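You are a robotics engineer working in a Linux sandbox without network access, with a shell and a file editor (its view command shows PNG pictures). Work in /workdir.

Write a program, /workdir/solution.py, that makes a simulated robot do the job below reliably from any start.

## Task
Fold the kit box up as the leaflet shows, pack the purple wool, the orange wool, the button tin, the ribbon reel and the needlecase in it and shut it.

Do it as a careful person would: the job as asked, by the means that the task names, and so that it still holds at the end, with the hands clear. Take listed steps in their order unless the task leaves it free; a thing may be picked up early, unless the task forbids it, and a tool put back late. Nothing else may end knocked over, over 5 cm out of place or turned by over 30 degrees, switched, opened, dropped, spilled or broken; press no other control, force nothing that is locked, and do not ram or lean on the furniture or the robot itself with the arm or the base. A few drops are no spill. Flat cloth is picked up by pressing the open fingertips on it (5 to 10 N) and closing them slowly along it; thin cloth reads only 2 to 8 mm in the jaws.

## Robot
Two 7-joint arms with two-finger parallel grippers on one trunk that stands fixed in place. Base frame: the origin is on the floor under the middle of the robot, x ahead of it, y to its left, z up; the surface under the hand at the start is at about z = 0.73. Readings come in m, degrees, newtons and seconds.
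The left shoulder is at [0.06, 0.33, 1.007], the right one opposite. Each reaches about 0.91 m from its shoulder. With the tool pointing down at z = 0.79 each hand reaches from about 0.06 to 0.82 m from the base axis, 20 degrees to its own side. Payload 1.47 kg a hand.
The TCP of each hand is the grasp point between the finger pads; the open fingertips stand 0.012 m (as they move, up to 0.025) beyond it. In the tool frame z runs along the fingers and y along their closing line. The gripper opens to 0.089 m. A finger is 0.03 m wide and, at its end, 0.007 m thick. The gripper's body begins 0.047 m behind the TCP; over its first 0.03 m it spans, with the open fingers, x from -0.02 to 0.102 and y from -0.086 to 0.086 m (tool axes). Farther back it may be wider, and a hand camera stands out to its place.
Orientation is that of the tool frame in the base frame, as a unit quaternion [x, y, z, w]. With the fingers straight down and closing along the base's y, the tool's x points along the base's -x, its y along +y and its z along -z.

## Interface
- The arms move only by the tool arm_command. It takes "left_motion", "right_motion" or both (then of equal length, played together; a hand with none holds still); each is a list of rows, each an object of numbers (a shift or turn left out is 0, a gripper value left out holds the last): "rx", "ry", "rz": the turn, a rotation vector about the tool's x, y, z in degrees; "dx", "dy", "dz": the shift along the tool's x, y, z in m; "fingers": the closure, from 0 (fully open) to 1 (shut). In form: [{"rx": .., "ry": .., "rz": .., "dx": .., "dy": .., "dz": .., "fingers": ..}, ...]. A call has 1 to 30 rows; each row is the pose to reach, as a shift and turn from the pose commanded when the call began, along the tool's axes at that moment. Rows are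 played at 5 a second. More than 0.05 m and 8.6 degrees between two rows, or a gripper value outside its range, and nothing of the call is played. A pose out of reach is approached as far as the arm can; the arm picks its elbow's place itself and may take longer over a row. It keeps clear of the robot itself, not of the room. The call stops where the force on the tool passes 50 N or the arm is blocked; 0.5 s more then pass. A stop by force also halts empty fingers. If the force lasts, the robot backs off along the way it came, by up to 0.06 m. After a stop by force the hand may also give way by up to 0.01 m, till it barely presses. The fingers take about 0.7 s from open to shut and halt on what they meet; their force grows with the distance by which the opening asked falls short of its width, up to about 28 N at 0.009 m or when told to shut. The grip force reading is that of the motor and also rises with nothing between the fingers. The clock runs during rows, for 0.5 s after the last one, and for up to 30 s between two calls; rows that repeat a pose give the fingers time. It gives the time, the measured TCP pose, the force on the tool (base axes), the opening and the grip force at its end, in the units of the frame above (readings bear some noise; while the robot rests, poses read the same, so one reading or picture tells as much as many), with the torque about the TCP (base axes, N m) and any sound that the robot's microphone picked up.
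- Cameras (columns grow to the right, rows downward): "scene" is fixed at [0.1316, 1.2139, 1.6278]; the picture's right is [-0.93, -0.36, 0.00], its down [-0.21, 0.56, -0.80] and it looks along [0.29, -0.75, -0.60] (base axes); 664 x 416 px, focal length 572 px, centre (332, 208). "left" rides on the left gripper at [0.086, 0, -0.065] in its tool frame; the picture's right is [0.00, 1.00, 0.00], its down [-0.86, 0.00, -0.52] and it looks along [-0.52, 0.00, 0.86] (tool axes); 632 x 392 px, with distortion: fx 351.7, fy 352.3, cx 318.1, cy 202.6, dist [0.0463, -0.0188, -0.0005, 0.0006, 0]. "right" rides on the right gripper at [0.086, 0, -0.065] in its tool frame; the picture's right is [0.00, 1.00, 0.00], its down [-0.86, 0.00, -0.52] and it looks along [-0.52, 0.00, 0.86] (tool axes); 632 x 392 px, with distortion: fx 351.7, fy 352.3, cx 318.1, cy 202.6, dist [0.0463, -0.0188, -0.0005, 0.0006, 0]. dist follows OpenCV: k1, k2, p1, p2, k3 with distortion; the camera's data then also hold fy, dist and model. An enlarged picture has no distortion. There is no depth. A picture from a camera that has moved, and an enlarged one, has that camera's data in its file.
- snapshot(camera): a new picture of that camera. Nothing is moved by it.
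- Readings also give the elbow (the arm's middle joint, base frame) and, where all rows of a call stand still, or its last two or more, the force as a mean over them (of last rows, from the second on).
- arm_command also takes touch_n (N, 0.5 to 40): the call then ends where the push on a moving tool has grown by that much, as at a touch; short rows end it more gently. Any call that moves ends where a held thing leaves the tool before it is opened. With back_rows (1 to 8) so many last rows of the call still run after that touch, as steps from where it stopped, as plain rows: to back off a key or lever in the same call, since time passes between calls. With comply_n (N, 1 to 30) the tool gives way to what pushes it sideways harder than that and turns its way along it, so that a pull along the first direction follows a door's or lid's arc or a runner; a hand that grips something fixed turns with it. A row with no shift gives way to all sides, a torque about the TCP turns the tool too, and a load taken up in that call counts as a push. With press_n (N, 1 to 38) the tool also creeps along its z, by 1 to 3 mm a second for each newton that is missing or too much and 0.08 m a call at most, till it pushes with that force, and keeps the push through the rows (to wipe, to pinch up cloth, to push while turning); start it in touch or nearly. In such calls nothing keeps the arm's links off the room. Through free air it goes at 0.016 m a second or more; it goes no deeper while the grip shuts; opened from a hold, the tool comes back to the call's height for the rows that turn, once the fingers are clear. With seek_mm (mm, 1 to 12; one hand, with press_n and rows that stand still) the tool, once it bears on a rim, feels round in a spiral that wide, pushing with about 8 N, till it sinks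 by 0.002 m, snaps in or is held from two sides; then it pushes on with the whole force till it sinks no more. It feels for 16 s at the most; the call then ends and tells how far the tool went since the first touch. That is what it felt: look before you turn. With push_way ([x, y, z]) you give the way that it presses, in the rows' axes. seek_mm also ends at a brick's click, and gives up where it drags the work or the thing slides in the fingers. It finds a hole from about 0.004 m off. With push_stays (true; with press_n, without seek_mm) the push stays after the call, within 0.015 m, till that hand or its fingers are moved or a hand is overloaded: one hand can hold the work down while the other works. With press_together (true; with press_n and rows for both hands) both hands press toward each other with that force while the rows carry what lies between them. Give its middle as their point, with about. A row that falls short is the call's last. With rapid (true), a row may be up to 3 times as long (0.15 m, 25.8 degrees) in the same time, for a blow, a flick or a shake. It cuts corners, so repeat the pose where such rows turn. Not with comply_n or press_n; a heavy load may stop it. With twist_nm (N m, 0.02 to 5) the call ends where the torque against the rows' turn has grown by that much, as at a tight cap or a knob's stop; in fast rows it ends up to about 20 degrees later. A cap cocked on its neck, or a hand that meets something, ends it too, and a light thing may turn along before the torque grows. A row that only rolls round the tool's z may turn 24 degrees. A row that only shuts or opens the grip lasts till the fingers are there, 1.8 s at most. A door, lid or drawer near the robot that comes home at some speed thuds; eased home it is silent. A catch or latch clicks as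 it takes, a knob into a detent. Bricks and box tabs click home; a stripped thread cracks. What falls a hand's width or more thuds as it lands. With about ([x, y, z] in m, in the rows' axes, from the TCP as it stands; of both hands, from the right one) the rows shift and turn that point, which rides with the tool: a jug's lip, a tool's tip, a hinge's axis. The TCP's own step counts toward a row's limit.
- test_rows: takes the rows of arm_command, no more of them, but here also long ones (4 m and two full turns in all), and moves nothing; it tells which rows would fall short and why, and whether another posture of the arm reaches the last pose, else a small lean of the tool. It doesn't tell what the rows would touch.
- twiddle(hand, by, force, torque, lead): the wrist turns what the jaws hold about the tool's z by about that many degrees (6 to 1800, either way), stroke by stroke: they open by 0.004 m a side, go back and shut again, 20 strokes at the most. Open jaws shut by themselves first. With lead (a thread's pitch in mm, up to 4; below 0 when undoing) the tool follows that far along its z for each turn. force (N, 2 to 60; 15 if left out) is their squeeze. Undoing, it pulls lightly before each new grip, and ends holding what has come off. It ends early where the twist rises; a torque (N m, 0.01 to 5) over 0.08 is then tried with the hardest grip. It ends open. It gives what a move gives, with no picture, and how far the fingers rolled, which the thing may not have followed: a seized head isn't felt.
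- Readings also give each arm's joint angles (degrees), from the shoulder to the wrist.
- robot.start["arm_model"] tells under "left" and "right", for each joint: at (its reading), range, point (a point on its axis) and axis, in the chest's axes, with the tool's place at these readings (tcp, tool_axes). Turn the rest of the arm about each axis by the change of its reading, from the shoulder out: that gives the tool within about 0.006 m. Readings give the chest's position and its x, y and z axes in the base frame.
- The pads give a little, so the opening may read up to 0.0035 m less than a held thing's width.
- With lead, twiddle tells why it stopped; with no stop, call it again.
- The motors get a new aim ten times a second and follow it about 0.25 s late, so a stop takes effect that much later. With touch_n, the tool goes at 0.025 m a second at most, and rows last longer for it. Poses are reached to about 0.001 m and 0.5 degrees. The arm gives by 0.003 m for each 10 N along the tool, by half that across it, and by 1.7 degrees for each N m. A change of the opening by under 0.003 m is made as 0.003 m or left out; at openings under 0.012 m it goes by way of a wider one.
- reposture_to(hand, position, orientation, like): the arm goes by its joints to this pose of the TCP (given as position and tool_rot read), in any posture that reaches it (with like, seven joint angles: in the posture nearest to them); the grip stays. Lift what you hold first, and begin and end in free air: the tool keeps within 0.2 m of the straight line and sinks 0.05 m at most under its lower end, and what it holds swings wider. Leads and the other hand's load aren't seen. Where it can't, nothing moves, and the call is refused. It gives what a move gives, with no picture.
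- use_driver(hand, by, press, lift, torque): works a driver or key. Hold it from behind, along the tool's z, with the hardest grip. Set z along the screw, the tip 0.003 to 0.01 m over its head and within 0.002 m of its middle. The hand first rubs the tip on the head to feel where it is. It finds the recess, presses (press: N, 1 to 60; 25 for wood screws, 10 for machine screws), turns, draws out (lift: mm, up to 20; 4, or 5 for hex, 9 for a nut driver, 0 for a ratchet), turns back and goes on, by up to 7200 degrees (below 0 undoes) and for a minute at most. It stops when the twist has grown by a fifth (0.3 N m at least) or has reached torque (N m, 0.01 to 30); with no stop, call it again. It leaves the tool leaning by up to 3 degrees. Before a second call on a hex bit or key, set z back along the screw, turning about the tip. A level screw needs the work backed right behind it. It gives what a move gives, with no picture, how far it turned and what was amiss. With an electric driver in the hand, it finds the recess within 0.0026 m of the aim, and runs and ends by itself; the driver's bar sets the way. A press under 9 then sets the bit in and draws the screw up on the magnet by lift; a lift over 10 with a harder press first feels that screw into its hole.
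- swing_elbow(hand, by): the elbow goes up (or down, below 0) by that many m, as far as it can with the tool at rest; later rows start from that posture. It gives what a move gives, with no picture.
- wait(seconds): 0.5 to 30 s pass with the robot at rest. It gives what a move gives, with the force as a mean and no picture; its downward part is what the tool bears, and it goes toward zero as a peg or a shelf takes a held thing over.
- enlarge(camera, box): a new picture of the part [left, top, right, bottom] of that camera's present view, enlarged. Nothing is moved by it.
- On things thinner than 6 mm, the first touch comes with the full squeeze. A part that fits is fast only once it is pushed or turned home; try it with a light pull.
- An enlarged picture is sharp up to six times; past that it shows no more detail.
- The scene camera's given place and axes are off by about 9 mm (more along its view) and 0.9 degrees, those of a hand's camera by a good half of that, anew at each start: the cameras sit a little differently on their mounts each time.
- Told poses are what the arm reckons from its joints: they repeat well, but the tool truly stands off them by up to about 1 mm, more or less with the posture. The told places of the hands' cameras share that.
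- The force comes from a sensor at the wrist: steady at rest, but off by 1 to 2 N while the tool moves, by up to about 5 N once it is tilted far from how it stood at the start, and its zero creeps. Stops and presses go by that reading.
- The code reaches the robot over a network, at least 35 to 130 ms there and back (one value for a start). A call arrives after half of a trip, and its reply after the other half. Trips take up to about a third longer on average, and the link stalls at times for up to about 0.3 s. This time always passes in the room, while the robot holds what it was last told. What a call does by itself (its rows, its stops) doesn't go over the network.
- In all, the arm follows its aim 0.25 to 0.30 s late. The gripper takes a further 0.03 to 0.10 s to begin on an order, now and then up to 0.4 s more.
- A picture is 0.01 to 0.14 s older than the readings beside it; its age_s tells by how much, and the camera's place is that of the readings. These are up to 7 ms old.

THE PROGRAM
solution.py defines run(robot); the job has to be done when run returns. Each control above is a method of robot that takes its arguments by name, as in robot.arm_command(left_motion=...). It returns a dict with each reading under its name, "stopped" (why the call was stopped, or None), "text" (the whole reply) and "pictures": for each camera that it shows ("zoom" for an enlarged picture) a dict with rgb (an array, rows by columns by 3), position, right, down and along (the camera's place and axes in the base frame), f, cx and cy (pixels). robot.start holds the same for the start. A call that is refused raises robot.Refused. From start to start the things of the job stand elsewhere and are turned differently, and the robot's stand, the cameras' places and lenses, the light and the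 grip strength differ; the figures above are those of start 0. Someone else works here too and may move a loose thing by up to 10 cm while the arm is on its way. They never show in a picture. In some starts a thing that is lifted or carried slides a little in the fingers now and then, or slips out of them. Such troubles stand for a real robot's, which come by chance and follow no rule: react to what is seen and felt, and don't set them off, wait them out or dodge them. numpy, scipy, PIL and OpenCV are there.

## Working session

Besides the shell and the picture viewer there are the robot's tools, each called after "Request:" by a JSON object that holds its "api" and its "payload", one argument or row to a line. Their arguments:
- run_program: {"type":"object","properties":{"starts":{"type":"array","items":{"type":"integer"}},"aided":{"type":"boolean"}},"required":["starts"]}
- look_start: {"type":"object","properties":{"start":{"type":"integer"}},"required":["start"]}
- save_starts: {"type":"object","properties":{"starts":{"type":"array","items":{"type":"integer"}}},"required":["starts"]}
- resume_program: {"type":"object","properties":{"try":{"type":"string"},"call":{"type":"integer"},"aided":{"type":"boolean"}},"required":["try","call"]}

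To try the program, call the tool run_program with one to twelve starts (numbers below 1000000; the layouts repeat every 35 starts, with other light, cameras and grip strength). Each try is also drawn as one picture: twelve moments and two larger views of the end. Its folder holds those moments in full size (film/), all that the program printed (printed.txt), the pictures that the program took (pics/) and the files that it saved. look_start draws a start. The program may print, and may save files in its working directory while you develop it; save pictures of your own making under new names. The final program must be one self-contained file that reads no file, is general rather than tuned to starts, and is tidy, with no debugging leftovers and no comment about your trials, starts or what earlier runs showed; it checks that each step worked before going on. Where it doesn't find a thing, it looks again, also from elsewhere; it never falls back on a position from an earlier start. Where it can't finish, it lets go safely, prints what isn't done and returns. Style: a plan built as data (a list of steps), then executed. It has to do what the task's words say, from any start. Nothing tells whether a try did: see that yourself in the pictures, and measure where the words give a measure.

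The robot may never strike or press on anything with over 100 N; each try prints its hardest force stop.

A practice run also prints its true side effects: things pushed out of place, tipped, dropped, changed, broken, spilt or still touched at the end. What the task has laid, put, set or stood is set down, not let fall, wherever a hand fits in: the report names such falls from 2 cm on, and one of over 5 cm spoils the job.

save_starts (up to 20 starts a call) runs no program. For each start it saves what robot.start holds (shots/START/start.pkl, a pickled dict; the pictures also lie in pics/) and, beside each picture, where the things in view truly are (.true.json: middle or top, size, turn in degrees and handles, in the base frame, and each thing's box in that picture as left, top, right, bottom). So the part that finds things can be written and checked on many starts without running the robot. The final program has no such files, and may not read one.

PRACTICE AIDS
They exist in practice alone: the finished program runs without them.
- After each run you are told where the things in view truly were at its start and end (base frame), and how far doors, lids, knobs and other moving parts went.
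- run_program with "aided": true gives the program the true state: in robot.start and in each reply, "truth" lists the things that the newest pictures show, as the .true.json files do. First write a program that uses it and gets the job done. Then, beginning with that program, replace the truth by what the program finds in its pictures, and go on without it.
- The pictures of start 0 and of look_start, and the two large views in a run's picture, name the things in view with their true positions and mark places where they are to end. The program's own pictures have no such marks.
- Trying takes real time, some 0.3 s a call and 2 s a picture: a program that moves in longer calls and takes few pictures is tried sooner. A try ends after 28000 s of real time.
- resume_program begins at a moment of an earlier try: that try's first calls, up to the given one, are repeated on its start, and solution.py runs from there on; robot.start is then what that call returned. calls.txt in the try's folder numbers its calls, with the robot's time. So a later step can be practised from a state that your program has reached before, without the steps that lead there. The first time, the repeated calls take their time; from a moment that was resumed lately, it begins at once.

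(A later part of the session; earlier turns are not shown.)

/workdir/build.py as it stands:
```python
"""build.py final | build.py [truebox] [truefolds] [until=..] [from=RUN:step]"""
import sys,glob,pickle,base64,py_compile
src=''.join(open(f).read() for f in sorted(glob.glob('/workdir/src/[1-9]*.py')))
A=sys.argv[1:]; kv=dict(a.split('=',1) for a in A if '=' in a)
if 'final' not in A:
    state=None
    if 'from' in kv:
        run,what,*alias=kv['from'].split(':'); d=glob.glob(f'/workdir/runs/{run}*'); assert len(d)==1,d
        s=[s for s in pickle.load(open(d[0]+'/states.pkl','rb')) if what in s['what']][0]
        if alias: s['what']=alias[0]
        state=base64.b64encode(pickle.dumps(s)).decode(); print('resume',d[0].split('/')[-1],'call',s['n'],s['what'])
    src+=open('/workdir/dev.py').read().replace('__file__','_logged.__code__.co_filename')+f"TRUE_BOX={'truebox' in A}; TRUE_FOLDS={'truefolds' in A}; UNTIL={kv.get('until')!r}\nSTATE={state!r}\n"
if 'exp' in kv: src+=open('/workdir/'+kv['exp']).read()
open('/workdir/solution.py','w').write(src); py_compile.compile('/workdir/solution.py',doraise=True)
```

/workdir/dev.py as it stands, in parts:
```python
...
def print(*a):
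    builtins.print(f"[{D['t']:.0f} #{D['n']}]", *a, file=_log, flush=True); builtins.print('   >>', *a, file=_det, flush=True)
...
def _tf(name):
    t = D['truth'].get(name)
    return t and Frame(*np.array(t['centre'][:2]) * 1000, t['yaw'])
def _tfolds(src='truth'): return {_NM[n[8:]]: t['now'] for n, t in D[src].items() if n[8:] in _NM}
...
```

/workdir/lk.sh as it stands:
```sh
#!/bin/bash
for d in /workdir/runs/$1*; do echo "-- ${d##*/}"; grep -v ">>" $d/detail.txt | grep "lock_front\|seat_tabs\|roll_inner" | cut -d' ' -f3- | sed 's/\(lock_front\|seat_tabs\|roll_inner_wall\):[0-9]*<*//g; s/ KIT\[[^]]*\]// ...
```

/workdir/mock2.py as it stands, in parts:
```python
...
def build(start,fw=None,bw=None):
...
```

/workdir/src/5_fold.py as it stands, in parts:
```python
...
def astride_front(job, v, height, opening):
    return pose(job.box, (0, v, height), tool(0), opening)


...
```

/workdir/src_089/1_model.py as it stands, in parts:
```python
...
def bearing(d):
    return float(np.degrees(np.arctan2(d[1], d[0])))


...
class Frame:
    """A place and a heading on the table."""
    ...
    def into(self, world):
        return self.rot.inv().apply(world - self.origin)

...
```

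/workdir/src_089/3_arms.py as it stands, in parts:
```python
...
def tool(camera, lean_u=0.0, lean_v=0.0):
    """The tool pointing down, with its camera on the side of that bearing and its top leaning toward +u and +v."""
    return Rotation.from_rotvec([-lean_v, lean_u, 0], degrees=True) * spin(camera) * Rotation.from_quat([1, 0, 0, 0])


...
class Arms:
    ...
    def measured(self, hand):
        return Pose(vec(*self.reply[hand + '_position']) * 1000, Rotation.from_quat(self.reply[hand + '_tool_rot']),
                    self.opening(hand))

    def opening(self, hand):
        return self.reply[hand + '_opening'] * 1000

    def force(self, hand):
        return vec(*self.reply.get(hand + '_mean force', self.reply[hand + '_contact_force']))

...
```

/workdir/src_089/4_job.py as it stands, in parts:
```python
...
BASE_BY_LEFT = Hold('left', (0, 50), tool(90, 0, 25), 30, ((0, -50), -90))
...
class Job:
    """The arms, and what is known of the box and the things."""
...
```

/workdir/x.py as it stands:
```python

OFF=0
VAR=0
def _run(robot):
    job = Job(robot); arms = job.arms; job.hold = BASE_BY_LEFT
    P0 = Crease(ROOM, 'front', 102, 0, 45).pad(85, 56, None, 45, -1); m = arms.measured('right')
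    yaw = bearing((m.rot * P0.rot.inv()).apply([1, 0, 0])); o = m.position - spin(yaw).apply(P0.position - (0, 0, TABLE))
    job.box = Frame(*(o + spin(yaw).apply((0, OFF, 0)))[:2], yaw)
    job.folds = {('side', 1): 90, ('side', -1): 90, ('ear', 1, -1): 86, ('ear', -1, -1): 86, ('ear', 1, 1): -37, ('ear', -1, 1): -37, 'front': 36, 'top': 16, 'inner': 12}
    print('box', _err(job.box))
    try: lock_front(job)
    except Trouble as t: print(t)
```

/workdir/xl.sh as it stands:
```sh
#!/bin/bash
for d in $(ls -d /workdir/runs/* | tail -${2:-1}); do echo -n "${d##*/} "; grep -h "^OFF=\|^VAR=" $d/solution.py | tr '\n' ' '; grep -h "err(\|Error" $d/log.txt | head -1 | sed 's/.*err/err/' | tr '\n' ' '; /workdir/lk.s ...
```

Request:
{"api": "resume_program", "payload": {
  "try": "089_start6493",
  "call": 171,
  "aided": true
}}

```text
start 6493: the program ran to its end; ended at 334 s after 17 calls; force stops 1, the hardest at 50 N; side effects: kit box is still touched; picture: runs/092_start6493/film.png
truly, at the start (base frame, m): kit box middle [0.557, 0.284, 0.731], turned 57.0 degrees; purple wool middle [0.479, 0.051, 0.739], turned -44.0 degrees; kit box inside top [0.556, 0.285, 0.733], turned 57.0 degrees; orange wool middle [0.566, 0.005, 0.739], turned 13.0 degrees; button tin middle [0.661, -0.07, 0.739], turned 158.0 degrees; ribbon reel middle [0.751, -0.004, 0.738], turned 85.0 degrees; needlecase middle [0.605, -0.153, 0.738], turned -25.0 degrees; kit box back wall middle [0.473, 0.339, 0.731], turned to -0.0 degrees (shut 90.0, open 0.0); kit box left back ear middle [0.407, 0.237, 0.731], turned to 0.0 degrees (shut 90.0, open 0.0); kit box lid middle [0.392, 0.392, 0.731], turned to 0.0 degrees (shut 90.0, open 0.0); kit box left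 lid wing middle [0.329, 0.3, 0.731], turned to 0.0 degrees (shut 90.0, open 0.0); kit box left side middle [0.491, 0.182, 0.731], turned to 0.0 degrees (shut 90.0, open 0.0); kit box right back ear middle [0.539, 0.44, 0.731], turned to 0.0 degrees (shut 90.0, open 0.0); kit box right lid wing middle [0.45, 0.486, 0.731], turned to 0.0 degrees (shut 90.0, open 0.0); kit box right side middle [0.624, 0.385, 0.731], turned to 0.0 degrees (shut 90.0, open 0.0); kit box lid flap middle [0.315, 0.442, 0.731], turned to 0.0 degrees (shut 90.0, open 0.0)
truly, at the end (base frame, m): kit box middle [0.483, 0.169, 0.731], turned -2.0 degrees; purple wool middle [0.438, -0.097, 0.739], turned -56.0 degrees; kit box inside top [0.483, 0.17, 0.733], turned -2.0 degrees; orange wool middle [0.527, -0.099, 0.739], turned 6.0 degrees; button tin middle [0.661, -0.07, 0.739], turned 158.0 degrees; ribbon reel middle [0.751, -0.004, 0.738], turned 85.0 degrees; kit box inner wall middle [0.48, 0.099, 0.758], turned to 102.9 degrees (shut 90.0, open 0.0); kit box front wall middle [0.48, 0.092, 0.756], turned to 89.6 degrees (shut 90.0, open 0.0); kit box wall top middle [0.48, 0.095, 0.781], turned to 76.0 degrees (shut 90.0, open 0.0); kit box back wall middle [0.487, 0.27, 0.732], turned to 0.1 degrees (shut 90.0, open 0.0); kit box left front ear middle [0.413, 0.098, 0.756], turned to 89.6 degrees (shut 90.0, open 0.0); kit box right front ear middle [0.547, 0.093, 0.756], turned to 89.6 degrees (shut 90.0, open 0.0); kit box right side middle [0.579, 0.165, 0.756], turned to 90.6 degrees (shut 90.0, open 0.0); kit box left side middle [0.386, 0.172, 0.756], turned to 90.6 degrees (shut 90.0, open 0.0); kit box right back ear middle [0.601, 0.258, 0.756], turned to -41.2 degrees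 (shut 90.0, open 0.0); kit box left back ear middle [0.373, 0.267, 0.756], turned to -39.4 degrees (shut 90.0, open 0.0)
truly, parts that move: kit box back wall turns from 90 (shut) to 0 (open) degrees: -0 at the start, -0 to 1.3 on the way, 0.1 at the end; kit box left back ear turns from 90 (shut) to 0 (open) degrees: 0 at the start, -76.9 to 0.1 on the way, -39.4 at the end; kit box lid turns from 90 (shut) to 0 (open) degrees: 0 at the start, -0.3 to 0 on the way, -0.3 at the end; kit box left lid wing turns from 90 (shut) to 0 (open) degrees: 0 at the start, 0 to 0 on the way, 0 at the end; kit box left side turns from 90 (shut) to 0 (open) degrees: 0 at the start, 0 to 160.5 on the way, 90.6 at the end; kit box right back ear turns from 90 (shut) to 0 (open) degrees: 0 at the start, -78.4 to 0.1 on the way, -41.2 at the end; kit box right lid wing turns from 90 (shut) to 0 (open) degrees: 0 at the start, 0 to 0 on the way, 0 at the end; kit box right side turns from 90 (shut) to 0 (open) degrees: 0 at the start, 0 to 160.9 on the way, 90.6 at the end
```

Request:
{"api": "resume_program", "payload": {
  "try": "089_start7652",
  "call": 169,
  "aided": true
}}

```text
start 7652: the program ran to its end; ended at 362 s after 23 calls; force stops 0; side effects: kit box is still touched; picture: runs/093_start7652/film.png
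truly, at the start (base frame, m): kit box middle [0.61, 0.131, 0.731], turned -2.0 degrees; purple wool middle [0.822, -0.216, 0.739], turned 102.0 degrees; kit box inside top [0.61, 0.133, 0.733], turned -2.0 degrees; orange wool middle [0.523, -0.156, 0.739], turned -173.0 degrees; button tin middle [0.607, -0.154, 0.739], turned -57.0 degrees; ribbon reel middle [0.639, -0.255, 0.738], turned 100.0 degrees; needlecase middle [0.425, -0.055, 0.738], turned -155.0 degrees; kit box left side middle [0.489, 0.136, 0.731], turned to 0.0 degrees (shut 90.0, open 0.0); kit box left front ear middle [0.485, 0.033, 0.731], turned to -0.0 degrees (shut 90.0, open 0.0); kit box left back ear middle [0.493, 0.236, 0.731], turned to 0.0 degrees (shut 90.0, open 0.0); kit box front wall middle [0.606, 0.03, 0.731], turned to -0.0 degrees (shut 90.0, open 0.0); kit box wall top middle [0.605, 0.002, 0.731], turned to -0.0 degrees (shut 90.0, open 0.0); kit box inner wall middle [0.604, -0.026, 0.731], turned to -0.0 degrees (shut 90.0, open 0.0); kit box left lid wing middle [0.508, 0.335, 0.731], turned to 0.0 degrees (shut 90.0, open 0.0); kit box back wall middle [0.614, 0.232, 0.731], turned to -0.0 degrees (shut 90.0, open 0.0)
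truly, at the end (base frame, m): kit box middle [0.482, 0.167, 0.731], turned -4.0 degrees; purple wool middle [0.822, -0.216, 0.739], turned 102.0 degrees; kit box inside top [0.482, 0.169, 0.733], turned -4.0 degrees; orange wool middle [0.523, -0.156, 0.739], turned -173.0 degrees; button tin middle [0.607, -0.154, 0.739], turned -57.0 degrees; ribbon reel middle [0.639, -0.255, 0.738], turned 100.0 degrees; needlecase middle [0.425, -0.111, 0.738], turned -161.0 degrees; kit box back wall middle [0.489, 0.268, 0.732], turned to 0.4 degrees (shut 90.0, open 0.0); kit box wall top middle [0.477, 0.094, 0.781], turned to 90.4 degrees (shut 90.0, open 0.0); kit box inner wall middle [0.477, 0.098, 0.756], turned to 88.8 degrees (shut 90.0, open 0.0); kit box front wall middle [0.477, 0.091, 0.756], turned to 89.4 degrees (shut 90.0, open 0.0); kit box right side middle [0.578, 0.161, 0.756], turned to 90.3 degrees (shut 90.0, open 0.0); kit box left side middle [0.386, 0.174, 0.756], turned to 90.0 degrees (shut 90.0, open 0.0); kit box left front ear middle [0.41, 0.098, 0.756], turned to 89.6 degrees (shut 90.0, open 0.0); kit box right front ear middle [0.544, 0.09, 0.756], turned to 89.6 degrees (shut 90.0, open 0.0); kit box right back ear middle [0.603, 0.253, 0.756], turned to -41.6 degrees (shut 90.0, open 0.0)
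truly, parts that move: kit box left side turns from 90 (shut) to 0 (open) degrees: 0 at the start, 0 to 160.6 on the way, 90 at the end; kit box left front ear turns from 90 (shut) to 0 (open) degrees: -0 at the start, -77.3 to 152.3 on the way, 89.6 at the end; kit box left back ear turns from 90 (shut) to 0 (open) degrees: 0 at the start, -77.2 to 0.1 on the way, -39.7 at the end; kit box front wall turns from 90 (shut) to 0 (open) degrees: -0 at the start, -0.3 to 90.6 on the way, 89.4 at the end; kit box wall top turns from 90 (shut) to 0 (open) degrees: -0 at the start, -0 to 98.5 on the way, 90.4 at the end; kit box inner wall turns from 90 (shut) to 0 (open) degrees: -0 at the start, -0 to 109.4 on the way, 88.8 at the end; kit box left lid wing turns from 90 (shut) to 0 (open) degrees: 0 at the start, 0 to 0.4 on the way, 0.4 at the end; kit box back wall turns from 90 (shut) to 0 (open) degrees: -0 at the start, -0 to 1.1 on the way, 0.4 at the end
```

```bash
cd /workdir; ./xl.sh 1 3
```

```text
091_start5721 OFF=0 VAR=0 err(-0.7 1.9 0.1)  R(2 -2 -1) w45.2 t17 i12 f90| R(-1 -4 3) w46.0 t27 i17| R(-2 -5 7) w46.4 t34 i21| R(-2 -4 8) w46.4 t47| R(-1 -4 6) w22.8 t68| R(-1 -4 7) w28.9 t80| R(-0 -4 7) w28.5 t90 i23| R(-1 -5 12) w25.8 t98 i31| R(1 -3 10) w20.5 i57| R(1 -2 4) w32.3 i54| R(0 -3 3) w27.0 i62 t97| R(0 -4 2) w23.2 i76 t87| R(2 -3 -1) w13.7 i104 t70| R(2 -2 -5) w9.1 i109| R(0 -2 1) w12.5 i101 t78| w0.0| w0.0|P R(-6 -5 18) w0.0 t92 i87 heard: click, click| w30.0|rise:506< w30.0||
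092_start6493 OFF=0 VAR=0 err(0.8 -1.0 -0.3)  R(-0 -2 1) w45.2 t22 i14 f87| R(-1 -3 4) w45.6 t27 i16 f90| R(-2 -4 7) w46.0 t35 i19| R(-3 -4 10) w46.4 t49 i22| R(-3 -4 9) w22.4 t71| R(-3 -3 12) w29.6 t79| R(-3 -4 13) w30.4 t92| R(-6 -6 21) w29.2 t99 i29| R(1 -0 9) w20.0 i58| R(0 2 1) w31.2 i56| R(-2 1 1) w26.4 i63 f89 t97| R(-5 -5 4) w9.2 i109 t72| R(-1 -3 -2) w9.2| R(2 1 -8) w9.6| w12.0 i103 t76 STOP row 2 (left hand): the force on the tool passed its limit at 50 ||
093_start7652 OFF=0 VAR=0 err(-3.0 0.3 0.6)  R(-0 -2 1) w45.3 t14 i13 f90| R(-1 -4 5) w45.6 t22 i19| R(-4 -5 10) w46.5 t32 i23| R(-2 -5 10) w46.5 t49| R(-1 -4 8) w22.9 t72| R(0 -2 6) w27.3 t87 i21| R(1 -1 6) w27.6 t96 i23| R(-2 -3 12) w25.1 t98 i36| R(-1 -1 1) w21.7 i61 sl| R(-2 1 1) w21.1 f89| R(0 1 2) w31.3 i56 t97| R(2 -2 0) w26.0 i64| R(-2 -7 3) w9.3 i109 t71| R(0 -5 -1) w9.3| R(4 1 -6) w9.3| w12.7 i103 t76| w0.0| w0.0|P R(-7 -3 19) w0.0 t90 i89 f90 heard: click, click| w30.1|rise:506< w30.1||
```

```bash
cd /workdir; cp x.py x_lock.py; cat > x2.py <<'E'

def _run(robot):
    job = Job(robot); arms = job.arms
    print('state', robot.start['text'][:300].replace('\n', ' '), 'w', arms.opening('right'), arms.force('right'), arms.force('left'), robot.start['right_finger_force'])
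    G = _tf('kit box'); print('tcp', G.into(arms.measured('right').position).round(1))
E
python3 build.py exp=x2.py
```

```text
(no output)
```

Request:
{"api": "resume_program", "payload": {
  "try": "089_start5721",
  "call": 153,
  "aided": true
}}

```text
start 5721: the program ran to its end; ended at 283 s after 0 calls; force stops 0; side effects: kit box is still touched; kit box front is still touched; kit box inner is still touched; picture: runs/094_start5721/film.png
truly, at the start (base frame, m): kit box middle [0.57, 0.187, 0.731], turned 30.0 degrees; purple wool middle [0.53, -0.093, 0.739], turned 173.0 degrees; kit box inside top [0.569, 0.189, 0.733], turned 30.0 degrees; orange wool middle [0.803, -0.264, 0.739], turned 130.0 degrees; button tin middle [0.715, -0.093, 0.739], turned -111.0 degrees; ribbon reel middle [0.611, -0.195, 0.738], turned -128.0 degrees; needlecase middle [0.869, -0.177, 0.738], turned 90.0 degrees; kit box left side middle [0.465, 0.127, 0.731], turned to 0.0 degrees (shut 90.0, open 0.0); kit box left front ear middle [0.516, 0.038, 0.731], turned to -0.0 degrees (shut 90.0, open 0.0); kit box left back ear middle [0.415, 0.214, 0.731], turned to 0.0 degrees (shut 90.0, open 0.0); kit box front wall middle [0.621, 0.1, 0.731], turned to -0.0 degrees (shut 90.0, open 0.0); kit box back wall middle [0.52, 0.275, 0.731], turned to -0.0 degrees (shut 90.0, open 0.0); kit box wall top middle [0.635, 0.075, 0.731], turned to -0.0 degrees (shut 90.0, open 0.0); kit box left lid wing middle [0.374, 0.306, 0.731], turned to 0.0 degrees (shut 90.0, open 0.0); kit box inner wall middle [0.648, 0.052, 0.731], turned to -0.0 degrees (shut 90.0, open 0.0); kit box lid middle [0.472, 0.358, 0.731], turned to 0.0 degrees (shut 90.0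, open 0.0)
truly, at the end (base frame, m): kit box middle [0.483, 0.168, 0.733], turned -3.0 degrees; kit box inside top [0.483, 0.169, 0.734], turned -3.0 degrees; orange wool middle [0.803, -0.264, 0.739], turned 130.0 degrees; button tin middle [0.715, -0.093, 0.739], turned -111.0 degrees; needlecase middle [0.869, -0.177, 0.738], turned 90.0 degrees; kit box inner wall middle [0.48, 0.098, 0.761], turned to 108.1 degrees (shut 90.0, open 0.0); kit box front wall middle [0.479, 0.091, 0.759], turned to 89.9 degrees (shut 90.0, open 0.0); kit box wall top middle [0.48, 0.095, 0.784], turned to 72.0 degrees (shut 90.0, open 0.0); kit box back wall middle [0.489, 0.269, 0.731], turned to 1.2 degrees (shut 90.0, open 0.0); kit box left front ear middle [0.412, 0.098, 0.759], turned to 89.6 degrees (shut 90.0, open 0.0); kit box right front ear middle [0.547, 0.091, 0.759], turned to 89.6 degrees (shut 90.0, open 0.0); kit box right side middle [0.58, 0.163, 0.757], turned to 90.0 degrees (shut 90.0, open 0.0); kit box left side middle [0.387, 0.173, 0.757], turned to 90.0 degrees (shut 90.0, open 0.0); kit box right back ear middle [0.602, 0.256, 0.756], turned to -40.6 degrees (shut 90.0, open 0.0); kit box left back ear middle [0.374, 0.268, 0.756], turned to -40.2 degrees (shut 90.0, open 0.0); kit box lid middle [0.493, 0.365, 0.732], turned to -0.2 degrees (shut 90.0, open 0.0)
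truly, parts that move: kit box left side turns from 90 (shut) to 0 (open) degrees: 0 at the start, 0 to 90 on the way, 90 at the end; kit box left front ear turns from 90 (shut) to 0 (open) degrees: -0 at the start, -0 to 90.6 on the way, 89.6 at the end; kit box left back ear turns from 90 (shut) to 0 (open) degrees: 0 at the start, -40.2 to 0 on the way, -40.2 at the end; kit box front wall turns from 90 (shut) to 0 (open) degrees: -0 at the start, -0 to 90.6 on the way, 89.9 at the end; kit box back wall turns from 90 (shut) to 0 (open) degrees: -0 at the start, -0 to 1.2 on the way, 1.2 at the end; kit box wall top turns from 90 (shut) to 0 (open) degrees: -0 at the start, -0 to 98.4 on the way, 72 at the end; kit box left lid wing turns from 90 (shut) to 0 (open) degrees: 0 at the start, 0 to 0 on the way, 0 at the end; kit box inner wall turns from 90 (shut) to 0 (open) degrees: -0 at the start, -0 to 108.4 on the way, 108.1 at the end
```

Request:
{"api": "resume_program", "payload": {
  "try": "089_start6493",
  "call": 185,
  "aided": true
}}

```text
start 6493: the program ran to its end; ended at 330 s after 0 calls; force stops 0; side effects: kit box is still touched; kit box front is still touched; kit box inner is still touched; picture: runs/095_start6493/film.png
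truly, at the start (base frame, m): kit box middle [0.557, 0.284, 0.731], turned 57.0 degrees; purple wool middle [0.479, 0.051, 0.739], turned -44.0 degrees; kit box inside top [0.556, 0.285, 0.733], turned 57.0 degrees; orange wool middle [0.566, 0.005, 0.739], turned 13.0 degrees; button tin middle [0.661, -0.07, 0.739], turned 158.0 degrees; ribbon reel middle [0.751, -0.004, 0.738], turned 85.0 degrees; needlecase middle [0.605, -0.153, 0.738], turned -25.0 degrees; kit box back wall middle [0.473, 0.339, 0.731], turned to -0.0 degrees (shut 90.0, open 0.0); kit box left back ear middle [0.407, 0.237, 0.731], turned to 0.0 degrees (shut 90.0, open 0.0); kit box lid middle [0.392, 0.392, 0.731], turned to 0.0 degrees (shut 90.0, open 0.0); kit box left lid wing middle [0.329, 0.3, 0.731], turned to 0.0 degrees (shut 90.0, open 0.0); kit box left side middle [0.491, 0.182, 0.731], turned to 0.0 degrees (shut 90.0, open 0.0); kit box right back ear middle [0.539, 0.44, 0.731], turned to 0.0 degrees (shut 90.0, open 0.0); kit box right lid wing middle [0.45, 0.486, 0.731], turned to 0.0 degrees (shut 90.0, open 0.0); kit box right side middle [0.624, 0.385, 0.731], turned to 0.0 degrees (shut 90.0, open 0.0); kit box lid flap middle [0.315, 0.442, 0.731], turned to 0.0 degrees (shut 90.0, open 0.0)
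truly, at the end (base frame, m): kit box middle [0.483, 0.169, 0.733], turned -2.0 degrees; purple wool middle [0.438, -0.097, 0.739], turned -56.0 degrees; kit box inside top [0.483, 0.17, 0.735], turned -2.0 degrees; orange wool middle [0.527, -0.099, 0.739], turned 6.0 degrees; kit box inner wall middle [0.48, 0.099, 0.762], turned to 108.5 degrees (shut 90.0, open 0.0); kit box front wall middle [0.48, 0.093, 0.759], turned to 89.9 degrees (shut 90.0, open 0.0); kit box wall top middle [0.48, 0.096, 0.785], turned to 71.6 degrees (shut 90.0, open 0.0); kit box back wall middle [0.487, 0.27, 0.731], turned to 1.4 degrees (shut 90.0, open 0.0); kit box left front ear middle [0.413, 0.098, 0.759], turned to 89.6 degrees (shut 90.0, open 0.0); kit box right front ear middle [0.547, 0.093, 0.759], turned to 89.6 degrees (shut 90.0, open 0.0); kit box right side middle [0.579, 0.165, 0.758], turned to 90.5 degrees (shut 90.0, open 0.0); kit box left side middle [0.387, 0.173, 0.758], turned to 90.5 degrees (shut 90.0, open 0.0); kit box right back ear middle [0.601, 0.258, 0.756], turned to -41.2 degrees (shut 90.0, open 0.0); kit box left back ear middle [0.373, 0.268, 0.756], turned to -39.4 degrees (shut 90.0, open 0.0); kit box lid middle [0.491, 0.366, 0.732], turned to -0.1 degrees (shut 90.0, open 0.0); kit box right lid wing middle [0.601, 0.364, 0.732], turned to 0.0 degrees (shut 90.0, open 0.0)
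truly, parts that move: kit box back wall turns from 90 (shut) to 0 (open) degrees: -0 at the start, -0 to 1.4 on the way, 1.4 at the end; kit box left back ear turns from 90 (shut) to 0 (open) degrees: 0 at the start, -39.4 to 0 on the way, -39.4 at the end; kit box lid turns from 90 (shut) to 0 (open) degrees: 0 at the start, -0.3 to 0 on the way, -0.1 at the end; kit box left lid wing turns from 90 (shut) to 0 (open) degrees: 0 at the start, 0 to 0 on the way, 0 at the end; kit box left side turns from 90 (shut) to 0 (open) degrees: 0 at the start, 0 to 90.5 on the way, 90.5 at the end; kit box right back ear turns from 90 (shut) to 0 (open) degrees: 0 at the start, -41.2 to 0 on the way, -41.2 at the end; kit box right lid wing turns from 90 (shut) to 0 (open) degrees: 0 at the start, 0 to 0 on the way, 0 at the end; kit box right side turns from 90 (shut) to 0 (open) degrees: 0 at the start, 0 to 90.5 on the way, 90.5 at the end
```

Request:
{"api": "resume_program", "payload": {
  "try": "089_start7652",
  "call": 184,
  "aided": true
}}

```text
start 7652: the program ran to its end; ended at 347 s after 0 calls; force stops 0; side effects: kit box is still touched; kit box front is still touched; kit box inner is still touched; picture: runs/096_start7652/film.png
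truly, at the start (base frame, m): kit box middle [0.61, 0.131, 0.731], turned -2.0 degrees; purple wool middle [0.822, -0.216, 0.739], turned 102.0 degrees; kit box inside top [0.61, 0.133, 0.733], turned -2.0 degrees; orange wool middle [0.523, -0.156, 0.739], turned -173.0 degrees; button tin middle [0.607, -0.154, 0.739], turned -57.0 degrees; ribbon reel middle [0.639, -0.255, 0.738], turned 100.0 degrees; needlecase middle [0.425, -0.055, 0.738], turned -155.0 degrees; kit box left side middle [0.489, 0.136, 0.731], turned to 0.0 degrees (shut 90.0, open 0.0); kit box left front ear middle [0.485, 0.033, 0.731], turned to -0.0 degrees (shut 90.0, open 0.0); kit box left back ear middle [0.493, 0.236, 0.731], turned to 0.0 degrees (shut 90.0, open 0.0); kit box front wall middle [0.606, 0.03, 0.731], turned to -0.0 degrees (shut 90.0, open 0.0); kit box wall top middle [0.605, 0.002, 0.731], turned to -0.0 degrees (shut 90.0, open 0.0); kit box inner wall middle [0.604, -0.026, 0.731], turned to -0.0 degrees (shut 90.0, open 0.0); kit box left lid wing middle [0.508, 0.335, 0.731], turned to 0.0 degrees (shut 90.0, open 0.0); kit box back wall middle [0.614, 0.232, 0.731], turned to -0.0 degrees (shut 90.0, open 0.0)
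truly, at the end (base frame, m): kit box middle [0.482, 0.167, 0.733], turned -4.0 degrees; purple wool middle [0.822, -0.216, 0.739], turned 102.0 degrees; kit box inside top [0.482, 0.169, 0.734], turned -4.0 degrees; needlecase middle [0.425, -0.111, 0.738], turned -161.0 degrees; kit box inner wall middle [0.477, 0.097, 0.761], turned to 109.7 degrees (shut 90.0, open 0.0); kit box front wall middle [0.477, 0.091, 0.759], turned to 90.0 degrees (shut 90.0, open 0.0); kit box wall top middle [0.477, 0.095, 0.784], turned to 70.4 degrees (shut 90.0, open 0.0); kit box back wall middle [0.489, 0.268, 0.731], turned to 1.2 degrees (shut 90.0, open 0.0); kit box left front ear middle [0.41, 0.099, 0.759], turned to 89.6 degrees (shut 90.0, open 0.0); kit box right front ear middle [0.544, 0.09, 0.759], turned to 89.6 degrees (shut 90.0, open 0.0); kit box right side middle [0.578, 0.161, 0.757], turned to 90.1 degrees (shut 90.0, open 0.0); kit box left side middle [0.386, 0.174, 0.757], turned to 90.0 degrees (shut 90.0, open 0.0); kit box right back ear middle [0.603, 0.253, 0.756], turned to -41.7 degrees (shut 90.0, open 0.0); kit box left back ear middle [0.374, 0.269, 0.756], turned to -39.7 degrees (shut 90.0, open 0.0); kit box lid middle [0.495, 0.364, 0.732], turned to -0.1 degrees (shut 90.0, open 0.0); kit box right lid wing middle [0.606, 0.36, 0.732], turned to 0.1 degrees (shut 90.0, open 0.0)
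truly, parts that move: kit box left side turns from 90 (shut) to 0 (open) degrees: 0 at the start, 0 to 90 on the way, 90 at the end; kit box left front ear turns from 90 (shut) to 0 (open) degrees: -0 at the start, -0 to 90.6 on the way, 89.6 at the end; kit box left back ear turns from 90 (shut) to 0 (open) degrees: 0 at the start, -39.7 to 0 on the way, -39.7 at the end; kit box front wall turns from 90 (shut) to 0 (open) degrees: -0 at the start, -0 to 90.6 on the way, 90 at the end; kit box wall top turns from 90 (shut) to 0 (open) degrees: -0 at the start, -0 to 98.4 on the way, 70.4 at the end; kit box inner wall turns from 90 (shut) to 0 (open) degrees: -0 at the start, -0 to 109.8 on the way, 109.7 at the end; kit box left lid wing turns from 90 (shut) to 0 (open) degrees: 0 at the start, 0 to 0 on the way, 0 at the end; kit box back wall turns from 90 (shut) to 0 (open) degrees: -0 at the start, -0 to 1.2 on the way, 1.2 at the end
```

```bash
cd /workdir; for d in $(ls -d runs/* | tail -3); do echo $d; cat $d/log.txt | cut -c1-500; done
```

```text
runs/094_start5721
[283 #0] state time_s: 282.9 left_position: [0.488, 0.2159, 0.7613] left_tool_rot: [0.708, 0.673, -0.154, 0.151] left_contact_force: [-1.0, 1.2, 31.3] left_mean force: [-0.79, 1.12, 31.03] left_still pressing with: 30 left_moment: [0.2, 0.02, 0.0] left_opening: 0.0 left_finger_force: 17.2 left_joint angles: [-120. w 9.1 [ 2.46 -0.48 -6.66] [-0.79  1.12 31.03] 20.7
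[283 #0] tcp [ -0.9 -72.9  31.2]
[283 #0] end inn=108 fro=90 top=72 bac=1 e--=90 e+-=90 s+=90 s-=90 e++=-41 e-+=-40
runs/095_start6493
[330 #0] state time_s: 329.8 left_position: [0.489, 0.2183, 0.7611] left_tool_rot: [0.702, 0.679, -0.152, 0.151] left_contact_force: [-0.1, 1.7, 30.9] left_mean force: [-0.2, 1.69, 31.19] left_still pressing with: 30 left_moment: [0.1, 0.1, -0.01] left_opening: 0.0 left_finger_force: 21.7 left_joint angles: [-120. w 9.2 [-0.34  0.3  -7.77] [-0.2   1.69 31.19] 25.0
[330 #0] tcp [ -1.  -74.   31.5]
[330 #0] end inn=108 fro=90 top=72 bac=1 e--=90 e+-=90 s+=90 s-=90 e++=-41 e-+=-39 lid=-0
runs/096_start7652
[347 #0] state time_s: 347.2 left_position: [0.4874, 0.2159, 0.7614] left_tool_rot: [0.708, 0.672, -0.156, 0.151] left_contact_force: [-1.7, 1.6, 32.1] left_mean force: [-1.48, 1.46, 31.98] left_still pressing with: 30 left_moment: [0.2, -0.06, 0.07] left_opening: 0.0 left_finger_force: 21.9 left_joint angles: [-1 w 9.299999999999999 [ 2.15 -0.18 -6.55] [-1.48  1.46 31.98] 20.4
[347 #0] tcp [ -0.3 -72.9  31.5]
[347 #0] end inn=110 fro=90 top=70 bac=1 e--=90 e+-=90 s+=90 s-=90 e++=-42 e-+=-40
```

Request:
{"api": "resume_program", "payload": {
  "try": "089_start5721",
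  "call": 154,
  "aided": true
}}

```text
start 5721: the program ran to its end; ended at 285 s after 0 calls; force stops 0; side effects: kit box is still touched; kit box front is still touched; picture: runs/097_start5721/film.png
truly, at the start (base frame, m): kit box middle [0.57, 0.187, 0.731], turned 30.0 degrees; purple wool middle [0.53, -0.093, 0.739], turned 173.0 degrees; kit box inside top [0.569, 0.189, 0.733], turned 30.0 degrees; orange wool middle [0.803, -0.264, 0.739], turned 130.0 degrees; button tin middle [0.715, -0.093, 0.739], turned -111.0 degrees; ribbon reel middle [0.611, -0.195, 0.738], turned -128.0 degrees; needlecase middle [0.869, -0.177, 0.738], turned 90.0 degrees; kit box left side middle [0.465, 0.127, 0.731], turned to 0.0 degrees (shut 90.0, open 0.0); kit box left front ear middle [0.516, 0.038, 0.731], turned to -0.0 degrees (shut 90.0, open 0.0); kit box left back ear middle [0.415, 0.214, 0.731], turned to 0.0 degrees (shut 90.0, open 0.0); kit box front wall middle [0.621, 0.1, 0.731], turned to -0.0 degrees (shut 90.0, open 0.0); kit box back wall middle [0.52, 0.275, 0.731], turned to -0.0 degrees (shut 90.0, open 0.0); kit box wall top middle [0.635, 0.075, 0.731], turned to -0.0 degrees (shut 90.0, open 0.0); kit box left lid wing middle [0.374, 0.306, 0.731], turned to 0.0 degrees (shut 90.0, open 0.0); kit box inner wall middle [0.648, 0.052, 0.731], turned to -0.0 degrees (shut 90.0, open 0.0); kit box lid middle [0.472, 0.358, 0.731], turned to 0.0 degrees (shut 90.0, open 0.0)
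truly, at the end (base frame, m): kit box middle [0.483, 0.168, 0.731], turned -3.0 degrees; kit box inside top [0.483, 0.169, 0.733], turned -3.0 degrees; orange wool middle [0.803, -0.264, 0.739], turned 130.0 degrees; button tin middle [0.715, -0.093, 0.739], turned -111.0 degrees; needlecase middle [0.869, -0.177, 0.738], turned 90.0 degrees; kit box inner wall middle [0.48, 0.098, 0.759], turned to 108.5 degrees (shut 90.0, open 0.0); kit box front wall middle [0.479, 0.091, 0.756], turned to 89.8 degrees (shut 90.0, open 0.0); kit box wall top middle [0.479, 0.094, 0.782], turned to 69.7 degrees (shut 90.0, open 0.0); kit box back wall middle [0.488, 0.269, 0.732], turned to 0.3 degrees (shut 90.0, open 0.0); kit box right front ear middle [0.547, 0.091, 0.756], turned to 89.6 degrees (shut 90.0, open 0.0); kit box left front ear middle [0.412, 0.098, 0.756], turned to 89.6 degrees (shut 90.0, open 0.0); kit box right side middle [0.58, 0.163, 0.756], turned to 90.0 degrees (shut 90.0, open 0.0); kit box left side middle [0.387, 0.172, 0.756], turned to 90.0 degrees (shut 90.0, open 0.0); kit box right back ear middle [0.602, 0.256, 0.756], turned to -40.6 degrees (shut 90.0, open 0.0); kit box left back ear middle [0.374, 0.267, 0.756], turned to -40.2 degrees (shut 90.0, open 0.0); kit box lid middle [0.493, 0.365, 0.732], turned to -0.3 degrees (shut 90.0, open 0.0)
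truly, parts that move: kit box left side turns from 90 (shut) to 0 (open) degrees: 0 at the start, 0 to 90 on the way, 90 at the end; kit box left front ear turns from 90 (shut) to 0 (open) degrees: -0 at the start, -0 to 89.6 on the way, 89.6 at the end; kit box left back ear turns from 90 (shut) to 0 (open) degrees: 0 at the start, -40.2 to 0 on the way, -40.2 at the end; kit box front wall turns from 90 (shut) to 0 (open) degrees: -0 at the start, -0 to 89.9 on the way, 89.8 at the end; kit box back wall turns from 90 (shut) to 0 (open) degrees: -0 at the start, -0 to 1.2 on the way, 0.3 at the end; kit box wall top turns from 90 (shut) to 0 (open) degrees: -0 at the start, -0 to 72 on the way, 69.7 at the end; kit box left lid wing turns from 90 (shut) to 0 (open) degrees: 0 at the start, 0 to 0 on the way, 0 at the end; kit box inner wall turns from 90 (shut) to 0 (open) degrees: -0 at the start, -0 to 108.5 on the way, 108.5 at the end
```

Request:
{"api": "resume_program", "payload": {
  "try": "089_start7652",
  "call": 185,
  "aided": true
}}

```text
start 7652: the program ran to its end; ended at 349 s after 0 calls; force stops 0; side effects: kit box is still touched; kit box front is still touched; picture: runs/098_start7652/film.png
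truly, at the start (base frame, m): kit box middle [0.61, 0.131, 0.731], turned -2.0 degrees; purple wool middle [0.822, -0.216, 0.739], turned 102.0 degrees; kit box inside top [0.61, 0.133, 0.733], turned -2.0 degrees; orange wool middle [0.523, -0.156, 0.739], turned -173.0 degrees; button tin middle [0.607, -0.154, 0.739], turned -57.0 degrees; ribbon reel middle [0.639, -0.255, 0.738], turned 100.0 degrees; needlecase middle [0.425, -0.055, 0.738], turned -155.0 degrees; kit box left side middle [0.489, 0.136, 0.731], turned to 0.0 degrees (shut 90.0, open 0.0); kit box left front ear middle [0.485, 0.033, 0.731], turned to -0.0 degrees (shut 90.0, open 0.0); kit box left back ear middle [0.493, 0.236, 0.731], turned to 0.0 degrees (shut 90.0, open 0.0); kit box front wall middle [0.606, 0.03, 0.731], turned to -0.0 degrees (shut 90.0, open 0.0); kit box wall top middle [0.605, 0.002, 0.731], turned to -0.0 degrees (shut 90.0, open 0.0); kit box inner wall middle [0.604, -0.026, 0.731], turned to -0.0 degrees (shut 90.0, open 0.0); kit box left lid wing middle [0.508, 0.335, 0.731], turned to 0.0 degrees (shut 90.0, open 0.0); kit box back wall middle [0.614, 0.232, 0.731], turned to -0.0 degrees (shut 90.0, open 0.0)
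truly, at the end (base frame, m): kit box middle [0.482, 0.167, 0.731], turned -4.0 degrees; purple wool middle [0.822, -0.216, 0.739], turned 102.0 degrees; kit box inside top [0.482, 0.169, 0.733], turned -4.0 degrees; needlecase middle [0.425, -0.111, 0.738], turned -161.0 degrees; kit box inner wall middle [0.477, 0.098, 0.759], turned to 108.2 degrees (shut 90.0, open 0.0); kit box front wall middle [0.477, 0.091, 0.756], turned to 89.7 degrees (shut 90.0, open 0.0); kit box wall top middle [0.477, 0.094, 0.782], turned to 69.7 degrees (shut 90.0, open 0.0); kit box back wall middle [0.489, 0.268, 0.732], turned to 0.3 degrees (shut 90.0, open 0.0); kit box right front ear middle [0.544, 0.089, 0.756], turned to 89.6 degrees (shut 90.0, open 0.0); kit box left front ear middle [0.41, 0.098, 0.756], turned to 89.6 degrees (shut 90.0, open 0.0); kit box right side middle [0.578, 0.161, 0.756], turned to 90.1 degrees (shut 90.0, open 0.0); kit box left side middle [0.386, 0.173, 0.756], turned to 90.0 degrees (shut 90.0, open 0.0); kit box right back ear middle [0.603, 0.253, 0.756], turned to -41.6 degrees (shut 90.0, open 0.0); kit box left back ear middle [0.374, 0.269, 0.756], turned to -39.7 degrees (shut 90.0, open 0.0); kit box lid middle [0.495, 0.364, 0.732], turned to -0.4 degrees (shut 90.0, open 0.0); kit box right lid wing middle [0.606, 0.36, 0.732], turned to 0.1 degrees (shut 90.0, open 0.0)
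truly, parts that move: kit box left side turns from 90 (shut) to 0 (open) degrees: 0 at the start, 0 to 90 on the way, 90 at the end; kit box left front ear turns from 90 (shut) to 0 (open) degrees: -0 at the start, -0 to 89.6 on the way, 89.6 at the end; kit box left back ear turns from 90 (shut) to 0 (open) degrees: 0 at the start, -39.7 to 0 on the way, -39.7 at the end; kit box front wall turns from 90 (shut) to 0 (open) degrees: -0 at the start, -0 to 90 on the way, 89.7 at the end; kit box wall top turns from 90 (shut) to 0 (open) degrees: -0 at the start, -0 to 70.4 on the way, 69.7 at the end; kit box inner wall turns from 90 (shut) to 0 (open) degrees: -0 at the start, -0 to 109.7 on the way, 108.2 at the end; kit box left lid wing turns from 90 (shut) to 0 (open) degrees: 0 at the start, 0 to 0 on the way, 0 at the end; kit box back wall turns from 90 (shut) to 0 (open) degrees: -0 at the start, -0 to 1.2 on the way, 0.3 at the end
```

```bash
cd /workdir; for d in $(ls -d runs/* | tail -2); do echo $d; cat $d/log.txt | sed 's/state.* w /w /' | cut -c1-500; done
```

```text
runs/097_start5721
[284 #0] w 12.5 [-0.1  -1.57  1.1 ] [-0.26  1.13 29.81] 1.1
[284 #0] tcp [ -0.6 -71.6  30.6]
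[284 #0] end inn=108 fro=90 top=70 bac=0 e+-=90 e--=90 s+=90 s-=90 e++=-41 e-+=-40 lid=-0
runs/098_start7652
[349 #0] w 13.299999999999999 [-1.79 -3.36  1.17] [ 0.05  0.94 28.45] 1.5
[349 #0] tcp [  0.5 -71.1  32.5]
[349 #0] end inn=108 fro=90 top=70 bac=0 e+-=90 e--=90 s+=90 s-=90 e++=-42 e-+=-40 lid=-0 w+=0
```

```bash
cd /workdir; cat > x2.py <<'E'

def _run(robot):
    job = Job(robot); arms = job.arms; job.hold = BASE_BY_LEFT
    G = _tf('kit box'); m = arms.measured('right'); yaw = bearing((m.rot * tool(0).inv()).apply([1, 0, 0]))
    job.box = Frame(*G.origin[:2], yaw)
    def go(v, h, w, **k):
        arms.go('right', astride_front(job, v, h, w), **{'step': 3, 'dwell': 1, **k}); T = _tfolds(); G = _tf('kit box')
        print('%.1f %.1f %.0f: v%.1f w%.1f f%.1f t%.1f i%.1f sum%.1f' % (v, h, w, G.into(arms.measured('right').position)[1], arms.opening('right'), T['front'], T['top'], T['inner'], T['front'] + T['top'] + T['inner']), G.rot.inv().apply(arms.force('right')).round(0), arms.clicks)
    exec(SCRIPT)
SCRIPT = '''
arms.aim['right'] = m._replace(opening=12)
for v in np.arange(-72, -76.1, -0.5): go(v, 5, 12)
for v in np.arange(-75, -71, 1): go(v, 5, 12)
'''
E
python3 build.py exp=x2.py; cat > x2l.sh <<'E'
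#!/bin/bash
for d in $(ls -d /workdir/runs/* | tail -${1:-1}); do echo ${d##*/}; cut -d' ' -f3- $d/log.txt | grep -v "^end" | sed 's/  */ /g; s/\. / /g; s/\.]/]/' | cut -c1-300; done
E
chmod +x x2l.sh
```

```text
(no output)
```

Request:
{"api": "resume_program", "payload": {
  "try": "089_start5721",
  "call": 154,
  "aided": true
}}

```text
start 5721: the program ran to its end; ended at 298 s after 13 calls; force stops 0; side effects: kit box is still touched; kit box front is still touched; picture: runs/099_start5721/film.png
truly, at the start (base frame, m): kit box middle [0.57, 0.187, 0.731], turned 30.0 degrees; purple wool middle [0.53, -0.093, 0.739], turned 173.0 degrees; kit box inside top [0.569, 0.189, 0.733], turned 30.0 degrees; orange wool middle [0.803, -0.264, 0.739], turned 130.0 degrees; button tin middle [0.715, -0.093, 0.739], turned -111.0 degrees; ribbon reel middle [0.611, -0.195, 0.738], turned -128.0 degrees; needlecase middle [0.869, -0.177, 0.738], turned 90.0 degrees; kit box left side middle [0.465, 0.127, 0.731], turned to 0.0 degrees (shut 90.0, open 0.0); kit box left front ear middle [0.516, 0.038, 0.731], turned to -0.0 degrees (shut 90.0, open 0.0); kit box left back ear middle [0.415, 0.214, 0.731], turned to 0.0 degrees (shut 90.0, open 0.0); kit box front wall middle [0.621, 0.1, 0.731], turned to -0.0 degrees (shut 90.0, open 0.0); kit box back wall middle [0.52, 0.275, 0.731], turned to -0.0 degrees (shut 90.0, open 0.0); kit box wall top middle [0.635, 0.075, 0.731], turned to -0.0 degrees (shut 90.0, open 0.0); kit box left lid wing middle [0.374, 0.306, 0.731], turned to 0.0 degrees (shut 90.0, open 0.0); kit box inner wall middle [0.648, 0.052, 0.731], turned to -0.0 degrees (shut 90.0, open 0.0); kit box lid middle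 [0.472, 0.358, 0.731], turned to 0.0 degrees (shut 90.0, open 0.0)
truly, at the end (base frame, m): kit box middle [0.483, 0.167, 0.731], turned -3.0 degrees; kit box inside top [0.483, 0.169, 0.733], turned -3.0 degrees; orange wool middle [0.803, -0.264, 0.739], turned 130.0 degrees; button tin middle [0.715, -0.093, 0.739], turned -111.0 degrees; needlecase middle [0.869, -0.177, 0.738], turned 90.0 degrees; kit box inner wall middle [0.48, 0.098, 0.759], turned to 108.4 degrees (shut 90.0, open 0.0); kit box front wall middle [0.479, 0.091, 0.756], turned to 89.8 degrees (shut 90.0, open 0.0); kit box wall top middle [0.479, 0.094, 0.782], turned to 69.6 degrees (shut 90.0, open 0.0); kit box back wall middle [0.488, 0.268, 0.732], turned to 0.3 degrees (shut 90.0, open 0.0); kit box right front ear middle [0.547, 0.091, 0.756], turned to 89.6 degrees (shut 90.0, open 0.0); kit box left front ear middle [0.412, 0.098, 0.756], turned to 89.6 degrees (shut 90.0, open 0.0); kit box right side middle [0.58, 0.162, 0.756], turned to 90.0 degrees (shut 90.0, open 0.0); kit box left side middle [0.387, 0.172, 0.756], turned to 90.0 degrees (shut 90.0, open 0.0); kit box right back ear middle [0.602, 0.255, 0.756], turned to -40.6 degrees (shut 90.0, open 0.0); kit box left back ear middle [0.374, 0.267, 0.756], turned to -40.2 degrees (shut 90.0, open 0.0); kit box lid middle [0.493, 0.364, 0.732], turned to -0.3 degrees (shut 90.0, open 0.0)
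truly, parts that move: kit box left side turns from 90 (shut) to 0 (open) degrees: 0 at the start, 0 to 90 on the way, 90 at the end; kit box left front ear turns from 90 (shut) to 0 (open) degrees: -0 at the start, -0 to 89.6 on the way, 89.6 at the end; kit box left back ear turns from 90 (shut) to 0 (open) degrees: 0 at the start, -40.2 to 0 on the way, -40.2 at the end; kit box front wall turns from 90 (shut) to 0 (open) degrees: -0 at the start, -0 to 89.9 on the way, 89.8 at the end; kit box back wall turns from 90 (shut) to 0 (open) degrees: -0 at the start, -0 to 1.2 on the way, 0.3 at the end; kit box wall top turns from 90 (shut) to 0 (open) degrees: -0 at the start, -0 to 72 on the way, 69.6 at the end; kit box left lid wing turns from 90 (shut) to 0 (open) degrees: 0 at the start, 0 to 0 on the way, 0 at the end; kit box inner wall turns from 90 (shut) to 0 (open) degrees: -0 at the start, -0 to 108.5 on the way, 108.4 at the end
```

```bash
cd /workdir; ./x2l.sh
```

```text
099_start5721
-72.0 5.0 12: v-71.6 w12.5 f89.8 t69.7 i108.5 sum268.0 [-0 -1 1] 0
-72.5 5.0 12: v-72.4 w12.2 f89.8 t69.7 i108.5 sum268.0 [-0 0 0] 0
-73.0 5.0 12: v-71.7 w12.2 f89.8 t69.7 i108.4 sum267.9 [0 0 0] 0
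-73.5 5.0 12: v-72.2 w12.5 f89.8 t69.7 i108.4 sum267.9 [-0 1 0] 0
-74.0 5.0 12: v-72.3 w12.5 f89.8 t69.6 i108.4 sum267.8 [-0 1 0] 0
-74.5 5.0 12: v-72.5 w12.9 f89.8 t69.6 i108.4 sum267.8 [-0 2 -0] 0
-75.0 5.0 12: v-72.6 w12.9 f89.8 t69.6 i108.4 sum267.8 [-1 3 -1] 0
-75.5 5.0 12: v-72.7 w13.3 f89.8 t69.6 i108.4 sum267.8 [ 1 4 -1] 0
-76.0 5.0 12: v-72.8 w13.3 f89.8 t69.6 i108.4 sum267.8 [ 1 4 -1] 0
-75.0 5.0 12: v-72.8 w12.9 f89.8 t69.6 i108.4 sum267.8 [ 1 4 -1] 0
-74.0 5.0 12: v-72.5 w12.9 f89.8 t69.6 i108.4 sum267.8 [ 1 2 -0] 0
-73.0 5.0 12: v-71.4 w12.2 f89.8 t69.6 i108.4 sum267.8 [-0 0 0] 0
-72.0 5.0 12: v-71.1 w12.2 f89.8 t69.6 i108.4 sum267.8 [-0 0 0] 0
```

```bash
cd /workdir; cat > scr.py <<'E'
import sys,re
s=open('/workdir/x2.py').read(); s=s[:s.index("SCRIPT = '''")]+"SCRIPT = '''\n"+sys.stdin.read()+"'''\n"; open('/workdir/x2.py','w').write(s)
import os; os.system('cd /workdir; python3 build.py exp=x2.py')
E
python3 scr.py <<'E'
arms.aim['right'] = m._replace(opening=12)
for p in ((-72,9,13),(-72,9,0),(-72,5,0),(-72,5,13)): go(*p, dwell=3)
for k in range(2):
    for p in ((-72,5,0),(-72,11,0),(-72,11,13)): go(*p, dwell=3)
E
```

```text
(no output)
```

Request:
{"api": "resume_program", "payload": {
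  "try": "089_start5721",
  "call": 154,
  "aided": true
}}

```text
start 5721: the program ran to its end; ended at 303 s after 10 calls; force stops 0; side effects: kit box is still touched; picture: runs/100_start5721/film.png
truly, at the start (base frame, m): kit box middle [0.57, 0.187, 0.731], turned 30.0 degrees; purple wool middle [0.53, -0.093, 0.739], turned 173.0 degrees; kit box inside top [0.569, 0.189, 0.733], turned 30.0 degrees; orange wool middle [0.803, -0.264, 0.739], turned 130.0 degrees; button tin middle [0.715, -0.093, 0.739], turned -111.0 degrees; ribbon reel middle [0.611, -0.195, 0.738], turned -128.0 degrees; needlecase middle [0.869, -0.177, 0.738], turned 90.0 degrees; kit box left side middle [0.465, 0.127, 0.731], turned to 0.0 degrees (shut 90.0, open 0.0); kit box left front ear middle [0.516, 0.038, 0.731], turned to -0.0 degrees (shut 90.0, open 0.0); kit box left back ear middle [0.415, 0.214, 0.731], turned to 0.0 degrees (shut 90.0, open 0.0); kit box front wall middle [0.621, 0.1, 0.731], turned to -0.0 degrees (shut 90.0, open 0.0); kit box back wall middle [0.52, 0.275, 0.731], turned to -0.0 degrees (shut 90.0, open 0.0); kit box wall top middle [0.635, 0.075, 0.731], turned to -0.0 degrees (shut 90.0, open 0.0); kit box left lid wing middle [0.374, 0.306, 0.731], turned to 0.0 degrees (shut 90.0, open 0.0); kit box inner wall middle [0.648, 0.052, 0.731], turned to -0.0 degrees (shut 90.0, open 0.0); kit box lid middle [0.472, 0.358, 0.731], turned to 0.0 degrees (shut 90.0, open 0.0)
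truly, at the end (base frame, m): kit box middle [0.483, 0.168, 0.731], turned -3.0 degrees; kit box inside top [0.483, 0.169, 0.733], turned -3.0 degrees; orange wool middle [0.803, -0.264, 0.739], turned 130.0 degrees; button tin middle [0.715, -0.093, 0.739], turned -111.0 degrees; needlecase middle [0.869, -0.177, 0.738], turned 90.0 degrees; kit box inner wall middle [0.48, 0.098, 0.758], turned to 100.3 degrees (shut 90.0, open 0.0); kit box front wall middle [0.479, 0.091, 0.756], turned to 89.5 degrees (shut 90.0, open 0.0); kit box wall top middle [0.479, 0.094, 0.781], turned to 78.7 degrees (shut 90.0, open 0.0); kit box back wall middle [0.488, 0.269, 0.731], turned to 0.3 degrees (shut 90.0, open 0.0); kit box right front ear middle [0.547, 0.091, 0.756], turned to 89.6 degrees (shut 90.0, open 0.0); kit box left front ear middle [0.412, 0.098, 0.756], turned to 89.6 degrees (shut 90.0, open 0.0); kit box right side middle [0.58, 0.163, 0.756], turned to 90.0 degrees (shut 90.0, open 0.0); kit box left side middle [0.387, 0.173, 0.756], turned to 90.0 degrees (shut 90.0, open 0.0); kit box right back ear middle [0.602, 0.256, 0.756], turned to -40.6 degrees (shut 90.0, open 0.0); kit box left back ear middle [0.374, 0.268, 0.756], turned to -40.2 degrees (shut 90.0, open 0.0); kit box lid middle [0.493, 0.365, 0.732], turned to -0.3 degrees (shut 90.0, open 0.0)
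truly, parts that move: kit box left side turns from 90 (shut) to 0 (open) degrees: 0 at the start, 0 to 90 on the way, 90 at the end; kit box left front ear turns from 90 (shut) to 0 (open) degrees: -0 at the start, -0 to 89.6 on the way, 89.6 at the end; kit box left back ear turns from 90 (shut) to 0 (open) degrees: 0 at the start, -40.2 to 0 on the way, -40.2 at the end; kit box front wall turns from 90 (shut) to 0 (open) degrees: -0 at the start, -0 to 90 on the way, 89.5 at the end; kit box back wall turns from 90 (shut) to 0 (open) degrees: -0 at the start, -0 to 1.2 on the way, 0.3 at the end; kit box wall top turns from 90 (shut) to 0 (open) degrees: -0 at the start, -0 to 78.7 on the way, 78.7 at the end; kit box left lid wing turns from 90 (shut) to 0 (open) degrees: 0 at the start, 0 to 0 on the way, 0 at the end; kit box inner wall turns from 90 (shut) to 0 (open) degrees: -0 at the start, -0 to 109.4 on the way, 100.3 at the end
```

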